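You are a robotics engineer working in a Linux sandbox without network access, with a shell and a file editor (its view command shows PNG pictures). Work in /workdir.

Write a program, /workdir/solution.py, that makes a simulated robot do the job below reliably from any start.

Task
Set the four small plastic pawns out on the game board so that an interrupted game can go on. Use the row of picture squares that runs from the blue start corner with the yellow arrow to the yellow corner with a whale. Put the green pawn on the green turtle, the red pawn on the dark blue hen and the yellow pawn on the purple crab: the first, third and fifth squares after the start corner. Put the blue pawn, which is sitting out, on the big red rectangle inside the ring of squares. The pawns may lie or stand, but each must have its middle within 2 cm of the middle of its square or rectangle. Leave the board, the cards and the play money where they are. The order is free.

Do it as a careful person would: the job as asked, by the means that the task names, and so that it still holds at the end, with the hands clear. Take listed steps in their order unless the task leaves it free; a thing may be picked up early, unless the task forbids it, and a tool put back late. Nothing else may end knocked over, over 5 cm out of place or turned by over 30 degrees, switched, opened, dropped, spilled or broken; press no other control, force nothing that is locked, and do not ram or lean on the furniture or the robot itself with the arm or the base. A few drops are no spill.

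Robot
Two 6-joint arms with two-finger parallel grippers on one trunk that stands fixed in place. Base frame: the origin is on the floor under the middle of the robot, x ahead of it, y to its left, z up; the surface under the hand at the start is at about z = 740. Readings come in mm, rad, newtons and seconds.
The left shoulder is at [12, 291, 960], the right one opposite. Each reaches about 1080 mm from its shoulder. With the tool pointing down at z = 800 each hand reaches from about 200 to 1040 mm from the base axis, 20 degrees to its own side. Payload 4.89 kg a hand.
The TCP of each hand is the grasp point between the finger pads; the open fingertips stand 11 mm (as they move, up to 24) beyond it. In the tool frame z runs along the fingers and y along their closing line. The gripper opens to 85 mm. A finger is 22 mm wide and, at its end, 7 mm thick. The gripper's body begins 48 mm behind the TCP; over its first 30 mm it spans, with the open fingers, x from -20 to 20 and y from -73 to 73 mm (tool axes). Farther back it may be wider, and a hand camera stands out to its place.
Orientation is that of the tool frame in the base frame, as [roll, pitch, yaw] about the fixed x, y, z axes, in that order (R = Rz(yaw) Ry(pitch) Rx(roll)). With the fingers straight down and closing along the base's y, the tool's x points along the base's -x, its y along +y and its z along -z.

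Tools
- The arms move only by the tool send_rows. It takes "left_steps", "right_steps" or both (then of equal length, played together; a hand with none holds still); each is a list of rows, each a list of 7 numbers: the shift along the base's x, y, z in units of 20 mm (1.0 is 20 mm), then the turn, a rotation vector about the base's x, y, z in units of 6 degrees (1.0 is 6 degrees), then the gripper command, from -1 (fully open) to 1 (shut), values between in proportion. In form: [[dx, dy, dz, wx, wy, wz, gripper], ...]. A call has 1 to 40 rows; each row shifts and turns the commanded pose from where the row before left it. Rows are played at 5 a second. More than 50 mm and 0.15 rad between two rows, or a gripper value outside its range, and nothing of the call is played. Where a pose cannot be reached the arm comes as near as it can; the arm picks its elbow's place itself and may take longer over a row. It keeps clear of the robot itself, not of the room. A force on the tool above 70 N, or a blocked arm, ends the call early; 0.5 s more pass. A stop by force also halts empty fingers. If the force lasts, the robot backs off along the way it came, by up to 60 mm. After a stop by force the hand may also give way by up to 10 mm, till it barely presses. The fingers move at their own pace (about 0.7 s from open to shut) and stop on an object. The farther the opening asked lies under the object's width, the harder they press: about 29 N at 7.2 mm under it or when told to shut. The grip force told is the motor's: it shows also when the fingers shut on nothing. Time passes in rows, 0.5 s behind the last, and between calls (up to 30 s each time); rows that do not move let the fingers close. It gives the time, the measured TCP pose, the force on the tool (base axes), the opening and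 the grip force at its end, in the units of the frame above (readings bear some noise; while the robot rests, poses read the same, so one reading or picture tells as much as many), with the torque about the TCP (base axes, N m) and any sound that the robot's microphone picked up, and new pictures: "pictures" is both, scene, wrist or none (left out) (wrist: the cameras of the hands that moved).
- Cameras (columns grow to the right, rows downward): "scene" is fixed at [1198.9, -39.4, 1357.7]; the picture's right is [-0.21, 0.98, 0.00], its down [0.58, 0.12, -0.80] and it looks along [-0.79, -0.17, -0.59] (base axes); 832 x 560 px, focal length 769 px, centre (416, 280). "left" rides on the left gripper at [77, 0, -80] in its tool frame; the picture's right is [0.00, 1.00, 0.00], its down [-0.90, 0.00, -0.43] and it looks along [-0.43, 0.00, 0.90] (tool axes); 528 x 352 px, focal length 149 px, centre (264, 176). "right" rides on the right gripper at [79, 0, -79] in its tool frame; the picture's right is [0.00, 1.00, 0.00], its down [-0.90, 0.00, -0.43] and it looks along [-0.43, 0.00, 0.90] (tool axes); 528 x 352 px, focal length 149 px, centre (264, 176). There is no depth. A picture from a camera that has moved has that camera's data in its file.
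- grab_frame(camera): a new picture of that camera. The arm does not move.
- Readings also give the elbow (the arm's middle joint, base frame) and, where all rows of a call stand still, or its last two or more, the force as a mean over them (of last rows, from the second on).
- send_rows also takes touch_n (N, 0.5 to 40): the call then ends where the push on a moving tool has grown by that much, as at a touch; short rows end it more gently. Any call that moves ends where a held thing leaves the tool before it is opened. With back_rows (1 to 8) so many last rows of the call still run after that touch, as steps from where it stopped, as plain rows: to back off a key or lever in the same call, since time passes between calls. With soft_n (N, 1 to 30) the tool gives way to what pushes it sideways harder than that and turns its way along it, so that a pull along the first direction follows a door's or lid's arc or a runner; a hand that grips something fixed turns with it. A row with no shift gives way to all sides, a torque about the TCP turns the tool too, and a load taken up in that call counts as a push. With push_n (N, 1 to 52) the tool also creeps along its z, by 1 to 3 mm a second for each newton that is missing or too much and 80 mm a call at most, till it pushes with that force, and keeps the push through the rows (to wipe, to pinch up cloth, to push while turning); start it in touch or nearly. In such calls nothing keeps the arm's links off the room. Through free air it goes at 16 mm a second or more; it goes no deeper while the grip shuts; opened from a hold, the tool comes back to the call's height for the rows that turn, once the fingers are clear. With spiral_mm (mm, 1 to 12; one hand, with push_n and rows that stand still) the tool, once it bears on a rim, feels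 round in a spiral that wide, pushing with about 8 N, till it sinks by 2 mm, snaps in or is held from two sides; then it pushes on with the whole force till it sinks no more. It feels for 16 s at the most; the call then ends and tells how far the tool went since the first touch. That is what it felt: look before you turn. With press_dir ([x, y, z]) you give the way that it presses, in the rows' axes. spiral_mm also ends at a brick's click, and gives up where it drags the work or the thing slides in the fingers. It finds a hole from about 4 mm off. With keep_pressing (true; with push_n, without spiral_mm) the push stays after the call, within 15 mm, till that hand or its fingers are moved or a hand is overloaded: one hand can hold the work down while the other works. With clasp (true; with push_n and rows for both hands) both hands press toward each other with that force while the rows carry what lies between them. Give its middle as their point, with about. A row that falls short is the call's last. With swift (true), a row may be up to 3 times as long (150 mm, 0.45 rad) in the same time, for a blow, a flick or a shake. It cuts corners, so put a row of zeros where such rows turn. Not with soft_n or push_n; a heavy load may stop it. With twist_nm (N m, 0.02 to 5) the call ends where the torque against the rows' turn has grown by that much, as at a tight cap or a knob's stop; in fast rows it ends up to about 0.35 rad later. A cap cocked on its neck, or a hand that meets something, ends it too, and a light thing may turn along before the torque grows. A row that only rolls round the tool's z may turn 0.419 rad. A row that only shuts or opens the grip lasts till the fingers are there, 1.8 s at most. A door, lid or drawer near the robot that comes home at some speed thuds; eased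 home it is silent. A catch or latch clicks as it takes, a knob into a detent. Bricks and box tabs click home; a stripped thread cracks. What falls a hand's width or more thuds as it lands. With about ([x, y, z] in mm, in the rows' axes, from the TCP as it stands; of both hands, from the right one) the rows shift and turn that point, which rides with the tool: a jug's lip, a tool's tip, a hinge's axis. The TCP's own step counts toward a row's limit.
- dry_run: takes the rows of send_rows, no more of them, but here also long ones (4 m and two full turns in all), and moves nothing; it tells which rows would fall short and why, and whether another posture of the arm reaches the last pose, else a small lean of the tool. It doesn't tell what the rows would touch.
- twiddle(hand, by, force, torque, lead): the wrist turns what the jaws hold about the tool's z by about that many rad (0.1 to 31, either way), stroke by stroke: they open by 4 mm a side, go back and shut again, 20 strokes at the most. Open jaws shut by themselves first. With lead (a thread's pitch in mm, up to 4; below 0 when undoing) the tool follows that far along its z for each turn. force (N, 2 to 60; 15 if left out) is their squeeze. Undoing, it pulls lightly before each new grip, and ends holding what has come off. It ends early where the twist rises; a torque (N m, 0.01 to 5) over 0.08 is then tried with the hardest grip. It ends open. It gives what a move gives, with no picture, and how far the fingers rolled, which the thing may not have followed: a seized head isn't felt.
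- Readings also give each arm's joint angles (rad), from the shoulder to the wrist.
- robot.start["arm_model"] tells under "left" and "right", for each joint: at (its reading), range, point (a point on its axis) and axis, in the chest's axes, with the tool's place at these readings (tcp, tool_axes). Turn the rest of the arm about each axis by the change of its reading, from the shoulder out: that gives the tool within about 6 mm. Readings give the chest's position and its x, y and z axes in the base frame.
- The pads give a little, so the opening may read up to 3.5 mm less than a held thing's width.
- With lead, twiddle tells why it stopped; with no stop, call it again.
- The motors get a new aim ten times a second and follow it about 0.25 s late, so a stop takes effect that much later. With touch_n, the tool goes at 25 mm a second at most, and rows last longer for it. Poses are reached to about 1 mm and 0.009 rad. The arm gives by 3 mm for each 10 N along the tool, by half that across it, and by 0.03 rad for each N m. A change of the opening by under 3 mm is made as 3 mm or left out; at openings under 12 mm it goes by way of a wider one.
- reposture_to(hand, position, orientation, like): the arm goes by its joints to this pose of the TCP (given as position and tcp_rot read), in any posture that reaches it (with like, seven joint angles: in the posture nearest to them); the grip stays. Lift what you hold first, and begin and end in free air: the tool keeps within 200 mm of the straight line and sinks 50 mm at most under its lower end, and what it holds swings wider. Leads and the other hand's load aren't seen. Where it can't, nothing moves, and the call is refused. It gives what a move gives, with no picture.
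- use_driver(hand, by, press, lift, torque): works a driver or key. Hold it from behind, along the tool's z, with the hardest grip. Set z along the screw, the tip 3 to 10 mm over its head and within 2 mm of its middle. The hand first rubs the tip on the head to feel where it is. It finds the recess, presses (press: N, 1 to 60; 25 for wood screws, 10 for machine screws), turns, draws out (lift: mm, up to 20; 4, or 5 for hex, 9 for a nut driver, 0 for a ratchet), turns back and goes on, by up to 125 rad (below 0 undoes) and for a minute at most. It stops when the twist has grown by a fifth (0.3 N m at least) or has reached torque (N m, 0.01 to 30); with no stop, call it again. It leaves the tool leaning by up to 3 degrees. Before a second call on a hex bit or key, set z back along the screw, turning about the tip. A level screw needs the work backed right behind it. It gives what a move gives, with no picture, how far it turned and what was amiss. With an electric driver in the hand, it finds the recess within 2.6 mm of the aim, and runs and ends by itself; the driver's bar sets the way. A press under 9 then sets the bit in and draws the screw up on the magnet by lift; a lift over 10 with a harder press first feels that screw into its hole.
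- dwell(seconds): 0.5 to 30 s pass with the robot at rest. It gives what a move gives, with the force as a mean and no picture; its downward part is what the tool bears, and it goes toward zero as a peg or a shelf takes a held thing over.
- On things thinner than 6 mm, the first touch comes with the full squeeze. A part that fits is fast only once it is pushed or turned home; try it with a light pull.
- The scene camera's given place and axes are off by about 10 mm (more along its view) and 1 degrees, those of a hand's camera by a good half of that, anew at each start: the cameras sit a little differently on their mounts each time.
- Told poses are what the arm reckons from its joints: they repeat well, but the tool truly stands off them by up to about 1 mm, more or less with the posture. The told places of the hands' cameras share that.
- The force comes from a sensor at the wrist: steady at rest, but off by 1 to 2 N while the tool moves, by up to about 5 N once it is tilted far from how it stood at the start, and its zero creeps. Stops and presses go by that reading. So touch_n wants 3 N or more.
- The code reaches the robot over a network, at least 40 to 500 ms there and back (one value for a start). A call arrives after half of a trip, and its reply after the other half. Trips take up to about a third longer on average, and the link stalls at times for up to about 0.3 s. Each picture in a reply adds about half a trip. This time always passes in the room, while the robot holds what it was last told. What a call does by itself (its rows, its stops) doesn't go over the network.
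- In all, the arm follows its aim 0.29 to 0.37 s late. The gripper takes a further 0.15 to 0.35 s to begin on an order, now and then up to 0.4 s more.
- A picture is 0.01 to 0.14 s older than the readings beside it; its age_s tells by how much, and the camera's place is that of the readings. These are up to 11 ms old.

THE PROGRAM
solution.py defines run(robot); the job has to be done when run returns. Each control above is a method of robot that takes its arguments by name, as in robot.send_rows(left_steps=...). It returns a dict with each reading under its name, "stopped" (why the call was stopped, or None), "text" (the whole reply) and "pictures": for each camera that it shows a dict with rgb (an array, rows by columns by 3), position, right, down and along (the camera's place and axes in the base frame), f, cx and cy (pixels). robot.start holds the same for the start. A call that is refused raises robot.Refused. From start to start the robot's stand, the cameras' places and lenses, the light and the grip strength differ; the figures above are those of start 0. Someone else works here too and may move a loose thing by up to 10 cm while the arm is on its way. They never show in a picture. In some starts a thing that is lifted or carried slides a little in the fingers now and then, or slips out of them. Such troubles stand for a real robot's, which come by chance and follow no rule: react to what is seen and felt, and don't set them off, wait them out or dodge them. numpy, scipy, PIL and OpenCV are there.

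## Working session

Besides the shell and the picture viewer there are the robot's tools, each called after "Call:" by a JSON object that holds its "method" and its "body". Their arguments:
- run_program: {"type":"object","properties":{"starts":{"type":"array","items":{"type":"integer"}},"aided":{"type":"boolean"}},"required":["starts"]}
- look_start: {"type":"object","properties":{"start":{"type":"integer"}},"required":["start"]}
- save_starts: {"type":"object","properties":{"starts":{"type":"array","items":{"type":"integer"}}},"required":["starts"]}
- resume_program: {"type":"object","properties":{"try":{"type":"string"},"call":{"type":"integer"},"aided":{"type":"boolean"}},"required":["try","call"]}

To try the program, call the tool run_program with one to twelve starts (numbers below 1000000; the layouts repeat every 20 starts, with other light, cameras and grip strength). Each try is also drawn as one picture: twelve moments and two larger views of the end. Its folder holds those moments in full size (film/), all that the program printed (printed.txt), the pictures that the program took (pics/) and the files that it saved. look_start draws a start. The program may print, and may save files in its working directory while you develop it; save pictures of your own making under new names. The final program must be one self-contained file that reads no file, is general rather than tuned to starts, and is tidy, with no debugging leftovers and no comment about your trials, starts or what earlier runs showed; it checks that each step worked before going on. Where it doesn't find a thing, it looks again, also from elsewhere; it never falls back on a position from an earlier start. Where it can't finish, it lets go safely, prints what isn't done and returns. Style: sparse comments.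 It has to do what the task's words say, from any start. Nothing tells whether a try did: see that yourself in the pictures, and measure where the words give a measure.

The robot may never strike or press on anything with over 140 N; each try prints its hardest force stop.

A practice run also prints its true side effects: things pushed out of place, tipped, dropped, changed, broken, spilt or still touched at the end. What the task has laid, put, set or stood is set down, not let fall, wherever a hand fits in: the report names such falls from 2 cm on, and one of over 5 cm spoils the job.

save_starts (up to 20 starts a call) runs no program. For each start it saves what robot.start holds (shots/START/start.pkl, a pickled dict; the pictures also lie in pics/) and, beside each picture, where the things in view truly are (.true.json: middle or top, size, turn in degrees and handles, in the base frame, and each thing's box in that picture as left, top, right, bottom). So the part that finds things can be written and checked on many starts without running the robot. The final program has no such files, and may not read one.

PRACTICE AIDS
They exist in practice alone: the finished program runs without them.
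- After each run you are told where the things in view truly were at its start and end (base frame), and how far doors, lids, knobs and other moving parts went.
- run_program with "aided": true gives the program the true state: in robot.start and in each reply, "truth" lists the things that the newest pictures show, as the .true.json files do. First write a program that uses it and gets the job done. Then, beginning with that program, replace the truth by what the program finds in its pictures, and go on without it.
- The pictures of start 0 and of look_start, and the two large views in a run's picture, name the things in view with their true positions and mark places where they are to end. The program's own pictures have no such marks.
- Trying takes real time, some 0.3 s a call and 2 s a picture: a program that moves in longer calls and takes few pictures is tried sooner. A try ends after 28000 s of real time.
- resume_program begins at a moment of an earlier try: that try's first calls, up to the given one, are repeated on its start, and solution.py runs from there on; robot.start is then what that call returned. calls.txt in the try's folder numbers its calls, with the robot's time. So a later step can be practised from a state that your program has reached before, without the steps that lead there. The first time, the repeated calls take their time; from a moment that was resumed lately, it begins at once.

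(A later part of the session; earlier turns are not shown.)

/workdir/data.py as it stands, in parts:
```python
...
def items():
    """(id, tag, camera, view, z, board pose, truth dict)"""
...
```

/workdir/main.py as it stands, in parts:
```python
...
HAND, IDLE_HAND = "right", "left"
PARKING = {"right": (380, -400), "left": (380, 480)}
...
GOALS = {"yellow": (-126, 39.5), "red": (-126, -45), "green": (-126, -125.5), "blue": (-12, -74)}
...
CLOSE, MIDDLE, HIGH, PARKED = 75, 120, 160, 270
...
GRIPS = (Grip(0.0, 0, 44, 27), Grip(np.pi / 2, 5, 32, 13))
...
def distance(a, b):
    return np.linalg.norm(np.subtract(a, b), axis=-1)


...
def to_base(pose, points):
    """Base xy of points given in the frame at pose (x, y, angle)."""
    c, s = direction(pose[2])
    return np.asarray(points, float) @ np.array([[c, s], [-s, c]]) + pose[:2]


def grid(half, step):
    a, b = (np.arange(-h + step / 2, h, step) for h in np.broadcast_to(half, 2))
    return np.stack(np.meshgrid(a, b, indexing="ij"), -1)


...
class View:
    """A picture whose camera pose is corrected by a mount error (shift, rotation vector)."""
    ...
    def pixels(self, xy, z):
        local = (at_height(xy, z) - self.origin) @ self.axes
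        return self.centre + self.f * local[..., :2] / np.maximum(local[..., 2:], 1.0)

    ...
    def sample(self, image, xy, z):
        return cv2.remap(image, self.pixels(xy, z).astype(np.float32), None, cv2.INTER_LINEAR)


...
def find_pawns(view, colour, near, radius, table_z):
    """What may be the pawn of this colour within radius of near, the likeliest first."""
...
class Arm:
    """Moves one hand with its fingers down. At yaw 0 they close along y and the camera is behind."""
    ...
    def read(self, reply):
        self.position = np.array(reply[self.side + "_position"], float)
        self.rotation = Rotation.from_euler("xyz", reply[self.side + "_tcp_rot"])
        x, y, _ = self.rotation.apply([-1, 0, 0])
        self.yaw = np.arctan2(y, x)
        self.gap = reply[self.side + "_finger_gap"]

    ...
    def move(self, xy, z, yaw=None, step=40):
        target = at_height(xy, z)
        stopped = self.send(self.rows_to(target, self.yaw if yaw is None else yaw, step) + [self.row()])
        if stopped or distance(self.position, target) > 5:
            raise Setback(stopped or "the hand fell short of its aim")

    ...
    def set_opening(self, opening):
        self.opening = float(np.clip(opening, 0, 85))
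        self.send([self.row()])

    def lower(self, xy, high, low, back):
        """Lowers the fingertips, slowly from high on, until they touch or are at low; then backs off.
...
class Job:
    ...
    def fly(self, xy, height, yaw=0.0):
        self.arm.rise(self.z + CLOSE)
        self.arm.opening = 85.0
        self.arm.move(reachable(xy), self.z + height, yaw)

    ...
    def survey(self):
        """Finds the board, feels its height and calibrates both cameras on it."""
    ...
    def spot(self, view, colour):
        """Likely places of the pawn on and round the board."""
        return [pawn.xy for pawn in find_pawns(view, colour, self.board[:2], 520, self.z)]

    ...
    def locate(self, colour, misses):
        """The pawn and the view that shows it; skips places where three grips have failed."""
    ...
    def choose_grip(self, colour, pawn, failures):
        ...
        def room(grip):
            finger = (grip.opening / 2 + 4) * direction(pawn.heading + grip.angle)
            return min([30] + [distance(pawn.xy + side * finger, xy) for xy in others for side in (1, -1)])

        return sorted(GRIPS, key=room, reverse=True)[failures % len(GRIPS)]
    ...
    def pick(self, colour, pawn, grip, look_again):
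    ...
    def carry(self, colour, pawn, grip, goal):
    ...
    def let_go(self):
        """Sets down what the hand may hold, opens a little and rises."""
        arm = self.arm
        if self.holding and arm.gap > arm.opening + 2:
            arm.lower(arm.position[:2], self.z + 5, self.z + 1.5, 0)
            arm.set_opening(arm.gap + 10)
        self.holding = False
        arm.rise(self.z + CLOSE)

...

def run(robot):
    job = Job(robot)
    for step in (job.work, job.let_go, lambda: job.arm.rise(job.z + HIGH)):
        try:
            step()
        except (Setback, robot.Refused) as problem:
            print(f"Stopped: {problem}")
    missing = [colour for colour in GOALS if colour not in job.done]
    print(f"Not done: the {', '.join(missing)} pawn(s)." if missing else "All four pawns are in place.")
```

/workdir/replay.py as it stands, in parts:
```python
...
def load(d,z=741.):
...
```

Call:
{"method": "run_program", "body": {"starts": [28,31,32]}}

```text
start 28: the program ran to its end; ended at 164 s after 81 calls; force stops 0; side effects: none; picture: runs/012_start28/film.png
truly, at the start (base frame, mm): green pawn middle [755.0, -372.0, 745.0], turned -90.0 degrees; turtle square top [545.0, -127.0, 741.0], turned -90.0 degrees; red pawn middle [630.0, -257.0, 745.0], turned -90.0 degrees; dark blue hen square top [545.0, -46.0, 741.0], turned -90.0 degrees; yellow pawn middle [805.0, -272.0, 745.0], turned -90.0 degrees; purple crab square top [545.0, 38.0, 741.0], turned -90.0 degrees; blue pawn middle [685.0, -312.0, 745.0], turned -90.0 degrees; red card field top [659.0, -75.0, 741.0], turned -90.0 degrees; yellow house token middle [489.0, -496.0, 746.0], turned -116.0 degrees; red house token middle [493.0, -497.0, 744.0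], turned -38.0 degrees; red house token middle [502.0, -505.0, 741.0], turned -110.0 degrees; purple house token middle [506.0, -500.0, 740.0], turned -43.0 degrees; yellow house token middle [483.0, -491.0, 741.0], turned -146.0 degrees; green house token middle [485.0, -487.0, 740.0], turned -135.0 degrees; rule leaflet middle [582.0, -463.0, 740.0], its own corners [[639.0, -510.0, 740.0], [639.0, -498.0, 741.0], [522.0, -493.0, 741.0], [521.0, -504.0, 741.0]], 56% lying open; red house token middle [486.0, -510.0, 740.0], turned 148.0 degrees
truly, at the end (base frame, mm): green pawn middle [546.0, -127.0, 747.0], turned -161.0 degrees; turtle square top [545.0, -127.0, 741.0], turned -90.0 degrees; red pawn middle [544.0, -45.0, 746.0], turned -149.0 degrees; dark blue hen square top [545.0, -46.0, 741.0], turned -90.0 degrees; yellow pawn middle [545.0, 40.0, 746.0], turned -115.0 degrees; purple crab square top [545.0, 38.0, 741.0], turned -90.0 degrees; blue pawn middle [658.0, -75.0, 746.0], turned -87.0 degrees; red card field top [659.0, -75.0, 741.0], turned -90.0 degrees; game board middle [671.0, -1.0, 741.0], its own corners [[511.0, 200.0, 740.0], [511.0, -201.0, 743.0], [830.0, -201.0, 746.0], [830.0, 199.0, 749.0]], 100% lying open; blue-backed brown snail card middle [457.0, -56.0, 744.0], its own corners [[417.0, -41.0, 744.0], [430.0, -89.0, 744.0], [498.0, -71.0, 744.0], [485.0, -23.0, 744.0]], 100% lying open; blue-backed golden pheasant card middle [457.0, -53.0, 745.0], its own corners [[419.0, -33.0, 745.0], [426.0, -83.0, 745.0], [495.0, -73.0, 745.0], [488.0, -23.0, 745.0]], 100% lying open; blue-backed green carp card middle [457.0, -48.0, 745.0], its own corners [[421.0, -25.0, 745.0], [424.0, -75.0, 745.0], [494.0, -71.0, 745.0], [491.0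, -21.0, 745.0]], 100% lying open; blue-backed grey heron card middle [457.0, -44.0, 744.0], its own corners [[426.0, -14.0, 744.0], [419.0, -64.0, 744.0], [489.0, -74.0, 744.0], [496.0, -24.0, 744.0]], 100% lying open; blue-backed golden carp card middle [454.0, -52.0, 746.0], its own corners [[416.0, -34.0, 746.0], [424.0, -83.0, 746.0], [493.0, -71.0, 746.0], [485.0, -21.0, 746.0]], 100% lying open; blue-backed green snail card middle [455.0, -42.0, 742.0], its own corners [[422.0, -15.0, 742.0], [419.0, -65.0, 742.0], [489.0, -69.0, 742.0], [492.0, -20.0, 742.0]], 100% lying open; blue-backed yellow fish card middle [453.0, -59.0, 742.0], its own corners [[415.0, -39.0, 742.0], [422.0, -89.0, 742.0], [492.0, -79.0, 742.0], [485.0, -29.0, 742.0]], 100% lying open
yellow pawn: 1.5 mm from the middle of its place
red pawn: 0.6 mm from the middle of its place
green pawn: 0.7 mm from the middle of its place
blue pawn: 0.5 mm from the middle of its place
yellow pawn: 1.5 mm from the middle of its place
red pawn: 1.0 mm from the middle of its place
green pawn: 1.3 mm from the middle of its place
blue pawn: 0.5 mm from the middle of its place
All four pawns are in place.

start 31: the program ran to its end; ended at 182 s after 92 calls; force stops 0; side effects: none; picture: runs/012_start31/film.png
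truly, at the start (base frame, mm): green pawn middle [755.0, -372.0, 745.0], turned -90.0 degrees; turtle square top [545.0, -126.0, 741.0], turned -90.0 degrees; red pawn middle [630.0, -257.0, 745.0], turned -90.0 degrees; dark blue hen square top [545.0, -46.0, 741.0], turned -90.0 degrees; yellow pawn middle [805.0, -272.0, 745.0], turned -90.0 degrees; purple crab square top [545.0, 39.0, 741.0], turned -90.0 degrees; blue pawn middle [685.0, -312.0, 745.0], turned -90.0 degrees; red card field top [659.0, -74.0, 741.0], turned -90.0 degrees; red house token middle [502.0, -505.0, 741.0], turned -110.0 degrees; purple house token middle [506.0, -500.0, 740.0], turned -43.0 degrees; yellow house token middle [489.0, -496.0, 746.0], turned -116.0 degrees; red house token middle [493.0, -497.0, 744.0], turned -38.0 degrees; rule leaflet middle [582.0, -463.0, 740.0], its own corners [[639.0, -509.0, 740.0], [640.0, -498.0, 741.0], [522.0, -493.0, 741.0], [521.0, -504.0, 741.0]], 56% lying open; red house token middle [486.0, -510.0, 740.0], turned 148.0 degrees; yellow house token middle [483.0, -491.0, 741.0], turned -146.0 degrees; green house token middle [485.0, -487.0, 740.0], turned -135.0 degrees
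truly, at the end (base frame, mm): green pawn middle [546.0, -126.0, 746.0], turned -86.0 degrees; turtle square top [545.0, -126.0, 741.0], turned -90.0 degrees; red pawn middle [545.0, -47.0, 746.0], turned -102.0 degrees; dark blue hen square top [545.0, -46.0, 741.0], turned -90.0 degrees; yellow pawn middle [544.0, 37.0, 746.0], turned 148.0 degrees; purple crab square top [545.0, 39.0, 741.0], turned -90.0 degrees; blue pawn middle [658.0, -76.0, 746.0], turned -72.0 degrees; red card field top [659.0, -74.0, 741.0], turned -90.0 degrees; game board middle [671.0, -1.0, 741.0], its own corners [[511.0, 200.0, 740.0], [511.0, -201.0, 743.0], [830.0, -201.0, 746.0], [830.0, 200.0, 749.0]], 100% lying open; blue-backed brown snail card middle [458.0, -56.0, 744.0], its own corners [[417.0, -41.0, 744.0], [430.0, -89.0, 744.0], [498.0, -71.0, 744.0], [485.0, -23.0, 744.0]], 100% lying open; blue-backed golden pheasant card middle [457.0, -53.0, 745.0], its own corners [[419.0, -33.0, 745.0], [426.0, -83.0, 745.0], [495.0, -73.0, 745.0], [488.0, -23.0, 745.0]], 100% lying open; blue-backed green carp card middle [458.0, -48.0, 745.0], its own corners [[421.0, -25.0, 745.0], [424.0, -75.0, 745.0], [494.0, -71.0, 745.0], [491.0, -21.0, 745.0]], 100% lying open; blue-backed grey heron card middle [458.0, -44.0, 744.0], its own corners [[426.0, -14.0, 744.0], [419.0, -64.0, 744.0], [489.0, -74.0, 744.0], [496.0, -24.0, 744.0]], 100% lying open; blue-backed golden carp card middle [455.0, -52.0, 746.0], its own corners [[416.0, -33.0, 746.0], [424.0, -83.0, 746.0], [493.0, -71.0, 746.0], [485.0, -21.0, 746.0]], 100% lying open; blue-backed green snail card middle [456.0, -42.0, 742.0], its own corners [[422.0, -15.0, 742.0], [419.0, -64.0, 742.0], [489.0, -69.0, 742.0], [492.0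, -20.0, 742.0]], 100% lying open; blue play note middle [522.0, -252.0, 741.0], its own corners [[492.0, -279.0, 741.0], [562.0, -259.0, 741.0], [552.0, -225.0, 742.0], [482.0, -245.0, 741.0]], 100% lying open
yellow pawn, trying again: it is no longer under the hand
yellow pawn: 1.7 mm from the middle of its place
red pawn: 1.6 mm from the middle of its place
green pawn: 1.1 mm from the middle of its place
blue pawn: 2.3 mm from the middle of its place
yellow pawn: 1.2 mm from the middle of its place
red pawn: 1.8 mm from the middle of its place
green pawn: 0.9 mm from the middle of its place
blue pawn: 2.1 mm from the middle of its place
All four pawns are in place.

start 32: the program ran to its end; ended at 157 s after 81 calls; force stops 0; side effects: none; picture: runs/012_start32/film.png
truly, at the start (base frame, mm): green pawn middle [705.0, -372.0, 745.0], turned -90.0 degrees; turtle square top [495.0, -126.0, 741.0], turned -90.0 degrees; red pawn middle [580.0, -257.0, 745.0], turned -90.0 degrees; dark blue hen square top [495.0, -46.0, 741.0], turned -90.0 degrees; yellow pawn middle [755.0, -272.0, 745.0], turned -90.0 degrees; purple crab square top [495.0, 39.0, 741.0], turned -90.0 degrees; blue pawn middle [635.0, -312.0, 745.0], turned -90.0 degrees; red card field top [609.0, -74.0, 741.0], turned -90.0 degrees; game board middle [621.0, -1.0, 741.0], its own corners [[461.0, 200.0, 740.0], [461.0, -201.0, 743.0], [780.0, -201.0, 746.0], [780.0, 200.0, 749.0]], 100% lying open; game bank's top purple play note middle [394.0, -343.0, 742.0], its own corners [[357.0, -359.0, 742.0], [429.0, -363.0, 744.0], [431.0, -327.0, 743.0], [359.0, -323.0, 744.0]], 100% lying open; purple play note middle [396.0, -340.0, 742.0], its own corners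 [[357.0, -350.0, 742.0], [427.0, -365.0, 743.0], [435.0, -330.0, 742.0], [365.0, -315.0, 744.0]], 100% lying open; pink play note middle [394.0, -396.0, 742.0], its own corners [[359.0, -415.0, 743.0], [431.0, -413.0, 743.0], [429.0, -377.0, 743.0], [357.0, -379.0, 742.0]], 100% lying open; game bank's top pink play note middle [393.0, -400.0, 742.0], its own corners [[356.0, -414.0, 744.0], [427.0, -422.0, 743.0], [431.0, -386.0, 743.0], [359.0, -378.0, 743.0]], 100% lying open; purple play note middle [393.0, -344.0, 741.0], its own corners [[359.0, -365.0, 742.0], [430.0, -359.0, 742.0], [427.0, -323.0, 741.0], [356.0, -329.0, 742.0]], 100% lying open; pink play note middle [392.0, -402.0, 741.0], its own corners [[353.0, -412.0, 742.0], [423.0, -427.0, 741.0], [431.0, -392.0, 742.0], [361.0, -377.0, 741.0]], 100% lying open; purple play note middle [390.0, -338.0, 740.0], its own corners [[352.0, -352.0, 741.0], [424.0, -360.0, 741.0], [428.0, -324.0, 741.0], [356.0, -316.0, 741.0]], 100% lying open
truly, at the end (base frame, mm): green pawn middle [494.0, -126.0, 746.0], turned -98.0 degrees; turtle square top [495.0, -126.0, 741.0], turned -90.0 degrees; red pawn middle [495.0, -46.0, 747.0], turned -53.0 degrees; dark blue hen square top [495.0, -46.0, 741.0], turned -90.0 degrees; yellow pawn middle [494.0, 39.0, 746.0], turned -67.0 degrees; purple crab square top [495.0, 39.0, 741.0], turned -90.0 degrees; blue pawn middle [609.0, -74.0, 746.0], turned -99.0 degrees; red card field top [609.0, -74.0, 741.0], turned -90.0 degrees; game board middle [621.0, -1.0, 741.0], its own corners [[461.0, 200.0, 740.0], [461.0, -201.0, 743.0], [780.0, -201.0, 746.0], [780.0, 200.0, 749.0]], 100% lying open; blue-backed brown snail card middle [408.0, -56.0, 744.0], its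 own corners [[367.0, -41.0, 744.0], [380.0, -89.0, 744.0], [448.0, -71.0, 744.0], [435.0, -23.0, 744.0]], 100% lying open; blue-backed golden pheasant card middle [407.0, -53.0, 745.0], its own corners [[369.0, -33.0, 745.0], [376.0, -83.0, 745.0], [445.0, -73.0, 745.0], [438.0, -23.0, 745.0]], 100% lying open; blue-backed green carp card middle [408.0, -48.0, 745.0], its own corners [[371.0, -25.0, 745.0], [374.0, -75.0, 745.0], [444.0, -71.0, 745.0], [441.0, -21.0, 745.0]], 100% lying open; blue-backed grey heron card middle [408.0, -44.0, 744.0], its own corners [[376.0, -14.0, 744.0], [369.0, -64.0, 744.0], [439.0, -74.0, 744.0], [446.0, -24.0, 744.0]], 100% lying open; blue-backed golden carp card middle [405.0, -52.0, 746.0], its own corners [[366.0, -33.0, 746.0], [374.0, -83.0, 746.0], [443.0, -71.0, 746.0], [435.0, -21.0, 746.0]], 100% lying open; blue-backed green snail card middle [406.0, -42.0, 742.0], its own corners [[372.0, -15.0, 742.0], [369.0, -64.0, 742.0], [439.0, -69.0, 742.0], [442.0, -20.0, 742.0]], 100% lying open; blue-backed yellow fish card middle [404.0, -59.0, 742.0], its own corners [[365.0, -39.0, 742.0], [372.0, -89.0, 742.0], [442.0, -79.0, 742.0], [435.0, -29.0, 742.0]], 100% lying open
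yellow pawn: 0.6 mm from the middle of its place
red pawn: 1.2 mm from the middle of its place
green pawn: 0.5 mm from the middle of its place
blue pawn: 0.3 mm from the middle of its place
yellow pawn: 0.4 mm from the middle of its place
red pawn: 0.9 mm from the middle of its place
green pawn: 0.6 mm from the middle of its place
blue pawn: 0.1 mm from the middle of its place
All four pawns are in place.
```

```bash
cd /workdir; cat > z3.py <<'E'
from replay import *
rows=[]
for d in sys.argv[1:]:
    R,S,b,m=load(d); ts=[]
    for col in M.GOALS:
        g=M.to_base(b,M.GOALS[col]); L=[]; I=[]
        for p in R[4:]:
            v=M.View(p,m['right']); u=v.pixels(g,746)
            if not(150<u[0]<380 and 5<u[1]<190): continue
            q=M.find_pawns(v,col,g,25,741)
            if not q: continue
            L.append(f"{p['name'][:3]}:{(q[0].xy-g).round().astype(int).tolist()} {round(np.degrees(q[0].heading))}d {q[0].score:.2f}")
            I.append(v.sample(v.rgb,g+M.grid(32,.4),746)[...,::-1].copy())
        print(d[5:],col,' | '.join(L)); ts+=[I[0],I[-1]]
    rows.append(np.hstack(ts))
cv2.imwrite('v/a.png',np.vstack(rows))
E
python z3.py runs/012*
```

```text
012_start28 yellow 036:[0, 1] 91d 0.97 | 054:[0, 2] 94d 0.94 | 093:[0, 1] 91d 0.97 | 095:[0, 2] 94d 0.94
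012_start28 red 054:[0, 1] 91d 0.96 | 073:[0, 2] 91d 0.94 | 093:[0, 1] 91d 0.89 | 095:[0, 1] 91d 0.97 | 097:[0, 2] 91d 0.95
012_start28 green 073:[1, 0] 91d 0.96 | 095:[1, -1] 91d 0.92 | 097:[1, 0] 91d 0.95
012_start28 blue 090:[0, 0] 91d 0.98 | 099:[0, 0] 91d 0.98
012_start31 yellow 049:[0, -1] 240d 0.95 | 067:[0, -1] 240d 0.93 | 105:[0, -1] 240d 0.96 | 108:[0, -1] 240d 0.93
012_start31 red 067:[1, -1] 91d 0.95 | 086:[1, 0] 91d 0.94 | 105:[1, -1] 91d 0.94 | 108:[1, -1] 91d 0.95 | 110:[1, 0] 91d 0.94
012_start31 green 086:[1, 1] 91d 0.93 | 108:[1, -1] 91d 0.92 | 110:[1, 0] 91d 0.93
012_start31 blue 103:[-1, -2] 91d 0.97 | 112:[-1, -2] 91d 0.96
012_start32 yellow 036:[0, 0] 89d 0.96 | 054:[0, 1] 89d 0.95 | 093:[0, 0] 89d 0.96 | 095:[0, 1] 89d 0.95
012_start32 red 054:[1, -1] 91d 0.96 | 073:[1, 1] 91d 0.95 | 093:[1, -1] 91d 0.87 | 095:[0, -1] 91d 0.95 | 097:[1, 0] 91d 0.94
012_start32 green 073:[0, 0] 91d 0.96 | 095:[-1, 0] 89d 0.91 | 097:[0, 0] 91d 0.95
012_start32 blue 091:[0, 0] 91d 0.98 | 100:[0, 0] 91d 0.98
```

View /workdir/v/a.png

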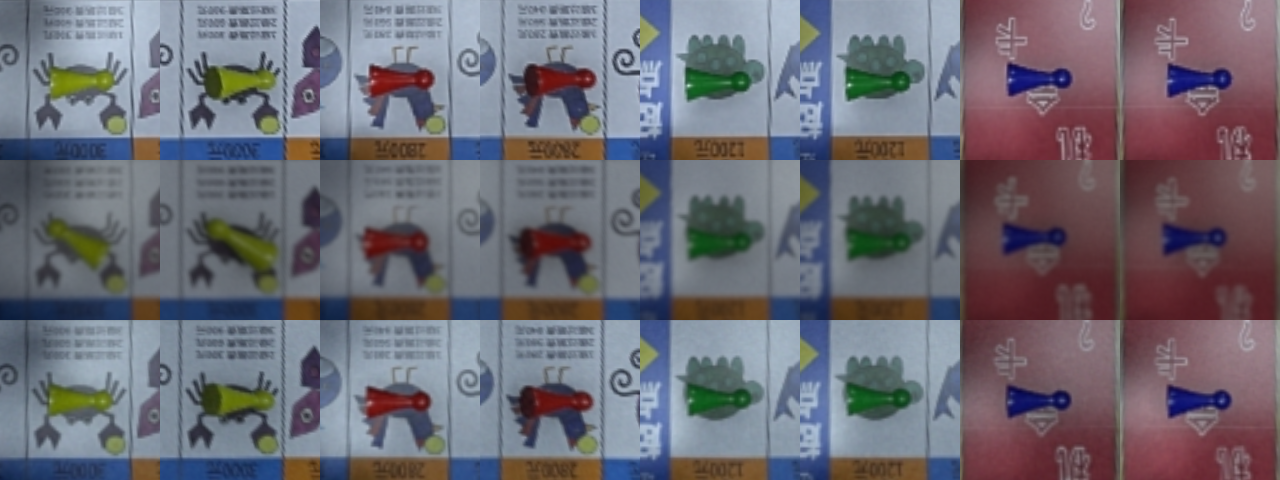

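```bash
cd /workdir; cp main.py good2.py; cat > mk_stress.py <<'E'
import sys
s=open('/workdir/main.py').read()
s=s.replace('def run(robot):','def real_run(robot):')+'''

NASTY=%s
class Proxy:
    def __init__(s,robot):
        s.r=robot; s.start=robot.dwell(seconds=0.5)
    def __getattr__(s,k): return getattr(s.r,k)
def run(robot):
    job=Job(robot)
    Arm(robot, IDLE_HAND).move(PARKING[IDLE_HAND], job.z + PARKED, 0.0)
    o=job.survey(); job.places={c:xy for c in GOALS for xy in job.spot(o,c)[:1]}
    for c,(x,y,turn) in NASTY.items():
        for _ in range(4):
            pawn,view=job.locate(c,[]); job.places[c]=pawn.xy
            try:
                job.pick(c,pawn,GRIPS[0],True); job.carry(c,pawn,GRIPS[0],to_base(job.board,(x,y)))
                job.arm.move(job.arm.position[:2],job.arm.position[2],turn); job.let_go(); break
            except Setback as e: print("scatter",c,e); job.let_go()
    job.fly((520,-500),225); print("scattered")
    real_run(Proxy(robot))
'''%sys.argv[1]
open('/workdir/solution.py','w').write(s)
E
python mk_stress.py '{"yellow":(-135,-178,0.6),"red":(60,-168,-0.4),"green":(112,-182,0.2),"blue":(-91,-84,0.0)}'
```

```text
(no output)
```

Call:
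{"method": "run_program", "body": {"starts": [33]}}

```text
start 33: the program ran to its end; ended at 308 s after 148 calls; force stops 0; side effects: none; picture: runs/013_start33/film.png
truly, at the start (base frame, mm): green pawn middle [755.0, -422.0, 745.0], turned -90.0 degrees; turtle square top [545.0, -177.0, 741.0], turned -90.0 degrees; red pawn middle [630.0, -307.0, 745.0], turned -90.0 degrees; dark blue hen square top [545.0, -96.0, 741.0], turned -90.0 degrees; yellow pawn middle [805.0, -322.0, 745.0], turned -90.0 degrees; purple crab square top [545.0, -12.0, 741.0], turned -90.0 degrees; blue pawn middle [685.0, -362.0, 745.0], turned -90.0 degrees; red card field top [659.0, -125.0, 741.0], turned -90.0 degrees; rule leaflet middle [582.0, -513.0, 740.0], its own corners [[639.0, -560.0, 740.0], [639.0, -548.0, 741.0], [522.0, -543.0, 741.0], [521.0, -554.0, 741.0]], 56% lying open; purple house token middle [506.0, -550.0, 740.0], turned -43.0 degrees; yellow house token middle [489.0, -546.0, 746.0], turned -116.0 degrees; red house token middle [493.0, -547.0, 744.0], turned -38.0 degrees; red house token middle [502.0, -555.0, 741.0], turned -110.0 degrees; green house token middle [485.0, -537.0, 740.0], turned -135.0 degrees; yellow house token middle [483.0, -541.0, 741.0], turned -146.0 degrees; crumpled napkin middle [713.0, -543.0, 755.0]
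truly, at the end (base frame, mm): green pawn middle [545.0, -174.0, 746.0], turned -88.0 degrees; turtle square top [545.0, -177.0, 741.0], turned -90.0 degrees; red pawn middle [544.0, -95.0, 746.0], turned -119.0 degrees; dark blue hen square top [545.0, -96.0, 741.0], turned -90.0 degrees; yellow pawn middle [544.0, -10.0, 746.0], turned -62.0 degrees; purple crab square top [545.0, -12.0, 741.0], turned -90.0 degrees; blue pawn middle [658.0, -123.0, 747.0], turned -130.0 degrees; red card field top [659.0, -125.0, 741.0], turned -90.0 degrees; game board middle [671.0, -51.0, 741.0], its own corners [[511.0, 150.0, 740.0], [511.0, -251.0, 743.0], [830.0, -251.0, 746.0], [830.0, 149.0, 749.0]], 100% lying open; blue-backed brown snail card middle [457.0, -106.0, 744.0], its own corners [[417.0, -91.0, 744.0], [430.0, -139.0, 744.0], [498.0, -121.0, 744.0], [485.0, -73.0, 744.0]], 100% lying open; blue-backed golden pheasant card middle [457.0, -103.0, 745.0], its own corners [[419.0, -83.0, 745.0], [426.0, -133.0, 745.0], [495.0, -123.0, 745.0], [488.0, -73.0, 745.0]], 100% lying open; blue-backed green carp card middle [457.0, -98.0, 745.0], its own corners [[421.0, -75.0, 745.0], [424.0, -125.0, 745.0], [494.0, -121.0, 745.0], [491.0, -71.0, 745.0]], 100% lying open; blue-backed grey heron card middle [457.0, -94.0, 744.0], its own corners [[426.0, -64.0, 744.0], [419.0, -114.0, 744.0], [489.0, -124.0, 744.0], [496.0, -74.0, 744.0]], 100% lying open; blue-backed golden carp card middle [454.0, -102.0, 746.0], its own corners [[416.0, -84.0, 746.0], [424.0, -133.0, 746.0], [493.0, -121.0, 746.0], [485.0, -71.0, 746.0]], 100% lying open; blue-backed green snail card middle [455.0, -92.0, 742.0], its own corners [[422.0, -65.0, 742.0], [419.0, -115.0, 742.0], [489.0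, -119.0, 742.0], [492.0, -70.0, 742.0]], 100% lying open; blue-backed yellow fish card middle [453.0, -109.0, 742.0], its own corners [[415.0, -89.0, 742.0], [422.0, -139.0, 742.0], [492.0, -129.0, 742.0], [485.0, -79.0, 742.0]], 100% lying open
scattered
yellow pawn: 1.3 mm from the middle of its place
red pawn: 0.7 mm from the middle of its place
green pawn: 2.2 mm from the middle of its place
blue pawn: 1.5 mm from the middle of its place
yellow pawn: 1.1 mm from the middle of its place
red pawn: 0.8 mm from the middle of its place
green pawn: 2.1 mm from the middle of its place
blue pawn: 1.1 mm from the middle of its place
All four pawns are in place.
```

```bash
cd /workdir; python mk_stress.py '{"red":(-140,-250,0.5),"green":(60,-425,0.0),"yellow":(40,-260,0.0),"blue":(23,-262,0.0)}'
```

```text
(no output)
```

Call:
{"method": "run_program", "body": {"starts": [34]}}

```text
start 34: the program ran to its end; ended at 277 s after 148 calls; force stops 0; side effects: none; picture: runs/014_start34/film.png
truly, at the start (base frame, mm): green pawn middle [755.0, -372.0, 745.0], turned -90.0 degrees; turtle square top [545.0, -126.0, 741.0], turned -90.0 degrees; red pawn middle [630.0, -257.0, 745.0], turned -90.0 degrees; dark blue hen square top [545.0, -46.0, 741.0], turned -90.0 degrees; yellow pawn middle [805.0, -272.0, 745.0], turned -90.0 degrees; purple crab square top [545.0, 39.0, 741.0], turned -90.0 degrees; blue pawn middle [685.0, -312.0, 745.0], turned -90.0 degrees; red card field top [659.0, -74.0, 741.0], turned -90.0 degrees; rule leaflet middle [582.0, -463.0, 740.0], its own corners [[639.0, -509.0, 740.0], [640.0, -498.0, 741.0], [522.0, -493.0, 741.0], [521.0, -504.0, 741.0]], 56% lying open; blue play note middle [525.0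, -280.0, 742.0], its own corners [[485.0, -282.0, 742.0], [551.0, -311.0, 744.0], [565.0, -278.0, 742.0], [499.0, -249.0, 745.0]], 100% lying open; pink play note middle [444.0, -396.0, 742.0], its own corners [[409.0, -415.0, 743.0], [481.0, -413.0, 743.0], [479.0, -377.0, 743.0], [407.0, -379.0, 742.0]], 100% lying open; game bank's top pink play note middle [443.0, -400.0, 742.0], its own corners [[406.0, -414.0, 744.0], [477.0, -422.0, 743.0], [481.0, -386.0, 743.0], [409.0, -378.0, 743.0]], 100% lying open; pink play note middle [442.0, -402.0, 741.0], its own corners [[403.0, -412.0, 742.0], [473.0, -427.0, 741.0], [481.0, -392.0, 742.0], [411.0, -377.0, 741.0]], 100% lying open; game bank's top purple play note middle [444.0, -343.0, 742.0], its own corners [[407.0, -359.0, 742.0], [479.0, -363.0, 744.0], [481.0, -327.0, 743.0], [409.0, -323.0, 744.0]], 100% lying open; yellow house token middle [489.0, -496.0, 746.0], turned -116.0 degrees; purple play note middle [446.0, -340.0, 742.0], its own corners [[407.0, -350.0, 742.0], [477.0, -365.0, 743.0], [485.0, -330.0, 742.0], [415.0, -315.0, 744.0]], 100% lying open
truly, at the end (base frame, mm): green pawn middle [546.0, -127.0, 746.0], turned -69.0 degrees; turtle square top [545.0, -126.0, 741.0], turned -90.0 degrees; red pawn middle [544.0, -47.0, 746.0], turned -60.0 degrees; dark blue hen square top [545.0, -46.0, 741.0], turned -90.0 degrees; yellow pawn middle [543.0, 38.0, 747.0], turned -91.0 degrees; purple crab square top [545.0, 39.0, 741.0], turned -90.0 degrees; blue pawn middle [658.0, -75.0, 747.0], turned -81.0 degrees; red card field top [659.0, -74.0, 741.0], turned -90.0 degrees; game board middle [671.0, 0.0, 741.0], its own corners [[511.0, 200.0, 740.0], [511.0, -201.0, 743.0], [830.0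, -201.0, 746.0], [830.0, 200.0, 749.0]], 100% lying open; blue-backed brown snail card middle [458.0, -56.0, 744.0], its own corners [[417.0, -41.0, 744.0], [430.0, -89.0, 744.0], [498.0, -71.0, 744.0], [485.0, -23.0, 744.0]], 100% lying open; blue-backed golden pheasant card middle [457.0, -53.0, 745.0], its own corners [[419.0, -33.0, 745.0], [426.0, -83.0, 745.0], [495.0, -73.0, 745.0], [488.0, -23.0, 745.0]], 100% lying open; blue-backed green carp card middle [458.0, -48.0, 745.0], its own corners [[421.0, -25.0, 745.0], [424.0, -75.0, 745.0], [494.0, -71.0, 745.0], [491.0, -21.0, 745.0]], 100% lying open; blue-backed grey heron card middle [458.0, -44.0, 744.0], its own corners [[426.0, -14.0, 744.0], [419.0, -64.0, 744.0], [489.0, -74.0, 744.0], [496.0, -24.0, 744.0]], 100% lying open; blue-backed golden carp card middle [455.0, -52.0, 746.0], its own corners [[416.0, -33.0, 746.0], [424.0, -83.0, 746.0], [493.0, -71.0, 746.0], [485.0, -21.0, 746.0]], 100% lying open; blue-backed green snail card middle [456.0, -42.0, 742.0], its own corners [[422.0, -15.0, 742.0], [419.0, -64.0, 742.0], [489.0, -69.0, 742.0], [492.0, -20.0, 742.0]], 100% lying open; blue-backed yellow fish card middle [454.0, -59.0, 742.0], its own corners [[415.0, -39.0, 742.0], [422.0, -89.0, 742.0], [492.0, -79.0, 742.0], [485.0, -29.0, 742.0]], 100% lying open
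scattered
yellow pawn: 1.7 mm from the middle of its place
red pawn: 1.9 mm from the middle of its place
green pawn: 1.5 mm from the middle of its place
blue pawn: 1.1 mm from the middle of its place
yellow pawn: 1.6 mm from the middle of its place
red pawn: 1.6 mm from the middle of its place
green pawn: 1.8 mm from the middle of its place
blue pawn: 0.9 mm from the middle of its place
All four pawns are in place.
```

```bash
cd /workdir; cp main.py solution.py
```

```text
(no output)
```

```bash
cd /workdir; cat > z4.py <<'E'
from replay import *
rows=[]
for d,N in (('runs/013_start33',{"yellow":(-135,-178),"red":(60,-168),"green":(112,-182),"blue":(-91,-84)}),('runs/014_start34',{"red":(-140,-250),"green":(60,-425),"yellow":(40,-260),"blue":(23,-262)})):
    R,S,b,m=load(d); ts=[]
    for col,g in N.items():
        g=M.to_base(b,g); L=[]; I=[]
        for p in R[4:]+S[2:]:
            sc='scene' in p['name']; v=M.View(p,m['scene' if sc else 'right']); u=v.pixels(g,746)
            if not sc and not(220<u[0]<310 and 60<u[1]<300 and v.origin[2]<905): continue
            q=M.find_pawns(v,col,g,25,741)
            if not q: continue
            L.append(f"{p['name'][:5]} {q[0].score:.2f}")
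            if not sc: I.append((q[0].score,v.sample(v.rgb,g+M.grid(48,.25),746)[...,::-1].copy()))
        print(d[5:],col,' | '.join(L)); ts+=[max(I,key=lambda x:x[0])[1]]
    rows.append(np.hstack(ts))
cv2.imwrite('v/a.png',np.vstack(rows))
E
python z4.py
```

```text
013_start33 yellow 106_r 0.89 | 109_r 0.79 | 089_s 0.84 | 090_s 0.84
013_start33 red 122_r 0.88 | 089_s 0.82 | 090_s 0.81
013_start33 green 106_r 0.80 | 122_r 0.78 | 125_r 0.72 | 138_r 0.90 | 142_r 0.74 | 152_r 0.75 | 174_r 0.74 | 089_s 0.86 | 090_s 0.86
013_start33 blue 136_r 0.90 | 152_r 0.95 | 154_r 0.95 | 158_r 0.92 | 089_s 0.94 | 090_s 0.94 | 139_s 0.94
014_start34 red 122_r 0.97 | 126_r 0.92 | 089_s 0.87 | 090_s 0.86
014_start34 green 139_r 0.96 | 143_r 0.95 | 089_s 0.95 | 090_s 0.95 | 140_s 0.95
014_start34 yellow 070_r 0.94 | 074_r 0.77 | 106_r 0.93 | 109_r 0.88 | 089_s 0.86 | 090_s 0.87
014_start34 blue 106_r 0.98 | 109_r 0.97 | 122_r 0.90 | 155_r 0.97 | 159_r 0.96 | 089_s 0.95 | 090_s 0.95 | 140_s 0.95
```

View /workdir/v/a.png

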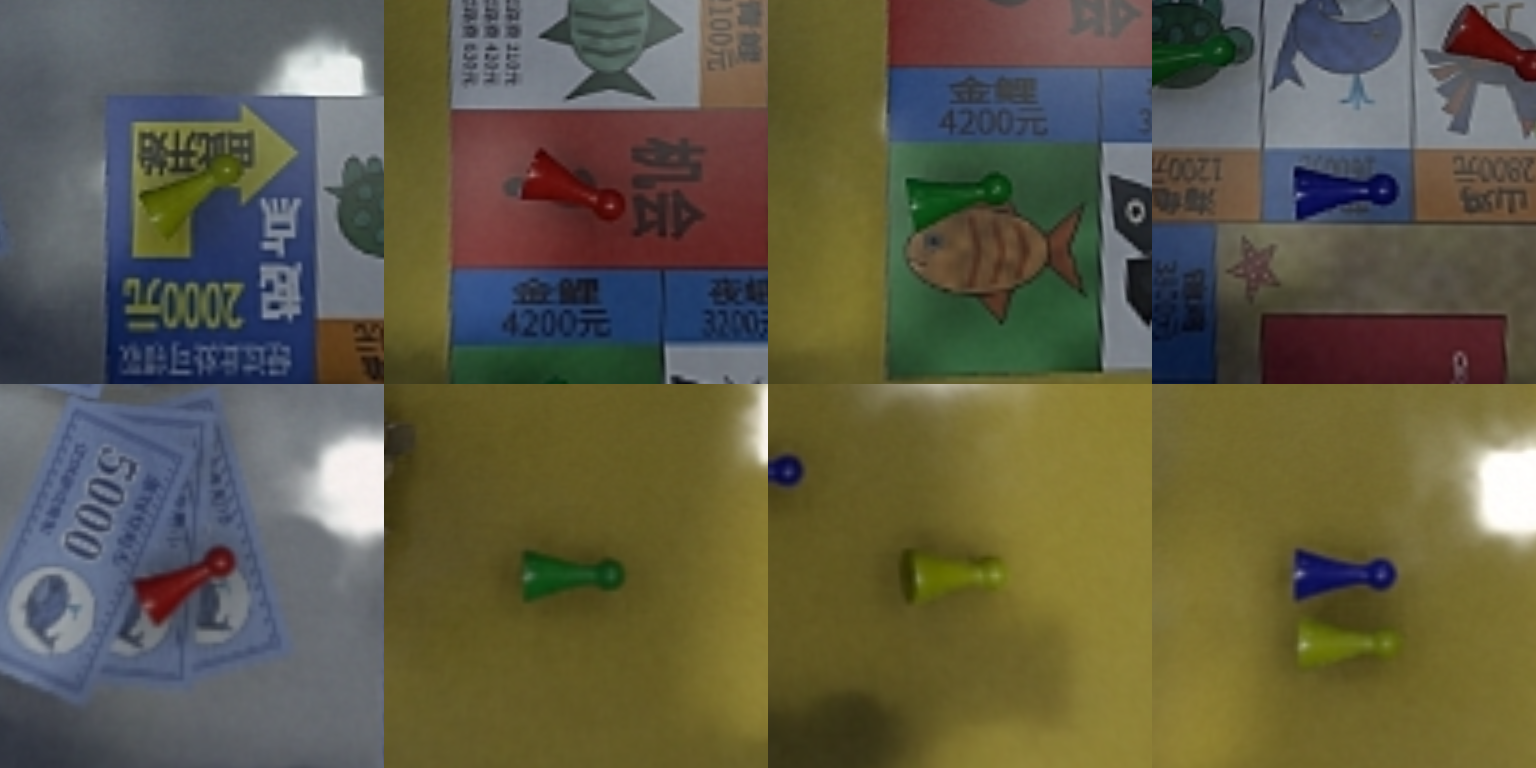

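```bash
cd /workdir; python - <<'E'
s=open('main.py').read()
def sub(a,b):
    global s
    assert s.count(a)==1,(s.count(a),a)
    s=s.replace(a,b)
sub('''        if self.holding and arm.gap > arm.opening + 2:
            arm.lower(arm.position[:2], self.z + 5, self.z + 1.5, 0)
            arm.set_opening(arm.gap + 10)
''','''        if self.holding:
            if arm.gap > arm.opening + 1:
                arm.lower(arm.position[:2], self.z + 5, self.z + 1.5, 0)
            arm.set_opening(arm.gap + 10)
''')
sub('''            return min([30] + [distance(pawn.xy + side * finger, xy) for xy in others for side in (1, -1)])
''','''            gaps = [distance(pawn.xy + side * finger, xy) for xy in others for side in (1, -1)]
            return min(gaps + [30])
''')
open('main.py','w').write(s)
E
cp main.py solution.py; cp main.py good3.py; python -m pyflakes main.py 2>/dev/null; python -c "import main"; sed -n '/^class Arm/,$p' main.py
```

```text
class Arm:
    """Moves one hand with its fingers down. At yaw 0 they close along y and the camera is behind."""

    DOWN = Rotation.from_euler("y", np.pi)

    def __init__(self, robot, side):
        self.robot, self.side = robot, side
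        self.opening = 85.0
        self.read(robot.start)

    def read(self, reply):
        self.position = np.array(reply[self.side + "_position"], float)
        self.rotation = Rotation.from_euler("xyz", reply[self.side + "_tcp_rot"])
        x, y, _ = self.rotation.apply([-1, 0, 0])
        self.yaw = np.arctan2(y, x)
        self.gap = reply[self.side + "_finger_gap"]

    def row(self, shift=(0, 0, 0), turn=(0, 0, 0)):
        values = (*np.divide(shift, 20), *np.degrees(turn) / 6, 1 - 2 * self.opening / 85)
        return [float(value) for value in values]

    def send(self, rows, **options):
        reply = self.robot.send_rows(**{self.side + "_steps": rows}, **options)
        self.read(reply)
        return reply["stopped"]

    def rows_to(self, target, yaw, step):
        lean = (self.rotation * (Rotation.from_euler("z", self.yaw) * self.DOWN).inv()).as_rotvec()
        swing = abs(yaw - self.yaw) + np.linalg.norm(lean)
        count = int(np.clip(np.ceil(max(distance(target, self.position) / step, swing / 0.14)), 1, 38))
        path = [Rotation.from_rotvec(lean * (1 - s))
                * Rotation.from_euler("z", self.yaw + s * (yaw - self.yaw)) * self.DOWN
                for s in np.linspace(0, 1, count + 1)]
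        return [self.row((target - self.position) / count, (after * before.inv()).as_rotvec())
                for before, after in zip(path, path[1:])]

    def move(self, xy, z, yaw=None, step=40):
        target = at_height(xy, z)
        stopped = self.send(self.rows_to(target, self.yaw if yaw is None else yaw, step) + [self.row()])
        if stopped or distance(self.position, target) > 5:
            raise Setback(stopped or "the hand fell short of its aim")

    def rise(self, z):
        if self.position[2] < z - 5:
            self.move(self.position[:2], z, step=15)

    def set_opening(self, opening):
        self.opening = float(np.clip(opening, 0, 85))
        self.send([self.row()])

    def lower(self, xy, high, low, back):
        """Lowers the fingertips, slowly from high on, until they touch or are at low; then backs off.

        Gives the height that they came down to, or None if they were held up above high.
        """
        reach, creep = tip_reach(self.gap), int(np.ceil(high - low))
        for force in (3.5, 6):
            rows = self.rows_to(at_height(xy, high + reach), self.yaw, 3)
            rows += [self.row((0, 0, (low - high) / creep))] * creep + [self.row((0, 0, back))]
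            self.send(rows, touch_n=force, back_rows=1)
            height = self.position[2] - back - reach
            if height < high:
                return height
        return None


# ---- The job


class Job:
    def __init__(self, robot):
        self.robot = robot
        self.arm = Arm(robot, HAND)
        self.mounts = {camera: np.zeros(6) for camera in (HAND, "scene")}
        self.board, self.z = None, TABLE_Z
        self.places = {}
        self.done = set()
        self.holding = False

    def picture(self, camera):
        return self.robot.grab_frame(camera=camera)["pictures"][camera]

    def view(self, camera=HAND):
        return View(self.picture(camera), self.mounts[camera])

    def fly(self, xy, height, yaw=0.0):
        self.arm.rise(self.z + CLOSE)
        self.arm.opening = 85.0
        self.arm.move(reachable(xy), self.z + height, yaw)

    def look_at(self, xy, height, yaw=0.0, lead=55):
        """A hand view with the TCP lead past xy; at 79 the camera is right above it."""
        self.fly(xy + lead * direction(yaw), height, yaw)
        return self.view()

    def sweep(self, first, spacing):
        """Spots to look at that cover the area, the nearest to first leading."""
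        spots = (AREA.mean(0) + grid((AREA[1] - AREA[0]) / 2 - 20, spacing)).reshape(-1, 2)
        return spots[np.argsort(distance(spots, first))]

    def board_views(self):
        yield self.view("scene")
        for spot in self.sweep(self.arm.position[:2], 330):
            yield self.look_at(spot, HIGH + 60)

    def feel_height(self, xy):
        xy, slack = reachable(xy), 12
        self.arm.opening = 30.0
        self.arm.move(xy, self.z + CLOSE, 0.0)
        height = self.arm.lower(xy, self.z + slack, self.z - slack, 10)
        if height is None or height < self.z - slack + 2:
            raise Setback("the board was not felt")
        self.z = height

    def survey(self):
        """Finds the board, feels its height and calibrates both cameras on it."""
        for view in self.board_views():
            score, pose = rough_board(view, self.z)
            if score < 0.55 or not in_area(pose[:2]):
                continue
            shots = [("scene", self.picture("scene"))]
            try:
                if self.board is None:
                    self.feel_height(to_base(pose, (-45, 40)))
                for shift, height, yaw in SURVEY:
                    self.fly(pose[:2] + shift, height, yaw)
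                    shots.append((HAND, self.picture(HAND)))
                self.board, self.mounts = calibrate(shots, pose, self.z)
                return View(shots[0][1], self.mounts["scene"])
            except Setback as setback:
                print(f"Looking for the board again: {setback}")
        raise Setback("the board was not found")

    def check_board(self, view):
        """Surveys anew unless this view or the scene camera shows the board where it was."""
        if not any(board_is_at(look(), self.board, self.z)
                   for look in (lambda: view, lambda: self.view("scene"))):
            self.survey()

    def inspect(self, colour, xy):
        """The best match for the pawn at xy from close above, from more sides if in doubt."""
        best = None
        for yaw, lead in ((0.0, 55), (-0.9, 55), (0.9, 25)):
            view = self.look_at(xy, CLOSE, yaw, lead)
            pawns = find_pawns(view, colour, xy, 40, self.z)
            if not pawns:
                break
            if best is None or pawns[0].score > best[0].score:
                best, xy = (pawns[0], view), pawns[0].xy
            if best[0].score >= SURE:
                break
        return best

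    def spot(self, view, colour):
        """Likely places of the pawn on and round the board."""
        return [pawn.xy for pawn in find_pawns(view, colour, self.board[:2], 520, self.z)]

    def guesses(self, colour):
        """Places where the pawn may be: where it last was, round there, then ever farther."""
        last = self.places.get(colour)
        if last is None:
            last = self.board[:2]
        else:
            yield last
            for yaw in (0.0, -0.9):
                view = self.look_at(last, MIDDLE, yaw, -10)
                yield from (pawn.xy for pawn in find_pawns(view, colour, last, 140, self.z)[:2])
        self.fly(PARKING[HAND], PARKED)
        yield from self.spot(self.view("scene"), colour)[:3]
        for spot in self.sweep(last, 200):
            view = self.look_at(spot, MIDDLE, 0.0, 0)
            yield from (pawn.xy for pawn in find_pawns(view, colour, spot, 160, self.z)[:2])

    def locate(self, colour, misses):
        """The pawn and the view that shows it; skips places where three grips have failed."""
        tried, doubtful = [], []
        for guess in self.guesses(colour):
            if any(distance(guess, xy) < 12 for xy in tried[1:]):
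                continue
            tried.append(guess)
            found = self.inspect(colour, guess)
            if found is None or sum(distance(found[0].xy, xy) < 5 for xy in misses) >= 3:
                continue
            if found[0].score >= SURE:
                return found
            if all(distance(found[0].xy, self.places[other]) > 8 for other in self.done):
                doubtful.append(found)
        if not doubtful:
            raise Setback("it was not found")
        return max(doubtful, key=lambda found: found[0].score)

    def choose_grip(self, colour, pawn, failures):
        """End to end if the other pawns leave room, else across the foot; in turn after failures."""
        others = [xy for other, xy in self.places.items() if other != colour]

        def room(grip):
            finger = (grip.opening / 2 + 4) * direction(pawn.heading + grip.angle)
            gaps = [distance(pawn.xy + side * finger, xy) for xy in others for side in (1, -1)]
            return min(gaps + [30])

        return sorted(GRIPS, key=room, reverse=True)[failures % len(GRIPS)]

    def near_board(self, xy):
        offset = to_base((0, 0, -self.board[2]), xy - self.board[:2])
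        return np.all(np.abs(offset) < BOARD_HALF + 35)

    def pick(self, colour, pawn, grip, look_again):
        arm = self.arm
        xy = pawn.xy - grip.shift * direction(pawn.heading)
        yaw = (pawn.heading + grip.angle) % np.pi - np.pi / 2
        arm.opening = grip.opening
        arm.move(xy, self.z + CLOSE, yaw)
        arm.move(xy, self.z + HOVER + tip_reach(grip.opening), yaw, step=15)
        if look_again and not any(distance(seen.xy, pawn.xy) < 5
                                  for seen in find_pawns(self.view(), colour, pawn.xy, 20, self.z)):
            raise Setback("it is no longer under the hand")
        # The fingertips sink as they close. They may feel for the table, but must not jolt the board.
        sink = tip_reach(grip.width) - tip_reach(grip.opening)
        low, back = (self.z + sink + 1, 0) if self.near_board(xy) else (self.z - 5, sink + 0.8)
        if arm.lower(xy, self.z + 5, low, back) is None:
            raise Setback("the fingers did not get down to the table")
        arm.set_opening(grip.width - 9)
        self.holding = True
        self.check_hold(grip)

    def check_hold(self, grip):
        if abs(self.arm.gap - grip.width) > 4:
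            raise Setback(f"the fingers are {self.arm.gap:.1f} mm apart, not {grip.width}")

    def carry(self, colour, pawn, grip, goal):
        arm = self.arm
        offset = arm.position[:2] - pawn.xy
        z = arm.position[2] + CARRY
        try:
            arm.move(arm.position[:2], z, step=7)
            self.check_hold(grip)
            arm.move(goal + offset, z, step=20)
            self.check_hold(grip)
        finally:
            self.places[colour] = arm.position[:2] - offset

    def let_go(self):
        """Sets down what the hand may hold, opens a little and rises."""
        arm = self.arm
        if self.holding:
            if arm.gap > arm.opening + 1:
                arm.lower(arm.position[:2], self.z + 5, self.z + 1.5, 0)
            arm.set_opening(arm.gap + 10)
        self.holding = False
        arm.rise(self.z + CLOSE)

    def set_out(self, colour):
        """Works on one pawn until it is seen on its goal; true if it was there from the first."""
        self.done.discard(colour)
        misses = []
        for attempt in range(10):
            pawn, view = self.locate(colour, misses)
            self.places[colour] = pawn.xy
            self.check_board(view)
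            goal = to_base(self.board, GOALS[colour])
            if distance(pawn.xy, goal) < TOLERANCE:
                self.done.add(colour)
                print(f"{colour} pawn: {distance(pawn.xy, goal):.1f} mm from the middle of its place")
                return attempt == 0
            failures = sum(distance(pawn.xy, xy) < 5 for xy in misses)
            grip = self.choose_grip(colour, pawn, failures)
            try:
                self.pick(colour, pawn, grip, look_again=failures == 0)
                self.carry(colour, pawn, grip, goal)
            except Setback as setback:
                print(f"{colour} pawn, trying again: {setback}")
                misses.append(pawn.xy)
            self.let_go()
        raise Setback("it did not get to its place")

    def work(self):
        Arm(self.robot, IDLE_HAND).move(PARKING[IDLE_HAND], self.z + PARKED, 0.0)
        overview = self.survey()
        self.places = {colour: xy for colour in GOALS for xy in self.spot(overview, colour)[:1]}
        for _ in range(4):
            untouched = 0
            for colour in GOALS:
                try:
                    untouched += self.set_out(colour)
                except Setback as setback:
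                    print(f"{colour} pawn, left for now: {setback}")
                    self.let_go()
            if untouched == len(GOALS):
                return


def run(robot):
    job = Job(robot)
    for step in (job.work, job.let_go, lambda: job.arm.rise(job.z + HIGH)):
        try:
            step()
        except (Setback, robot.Refused) as problem:
            print(f"Stopped: {problem}")
    missing = [colour for colour in GOALS if colour not in job.done]
    print(f"Not done: the {', '.join(missing)} pawn(s)." if missing else "All four pawns are in place.")
```

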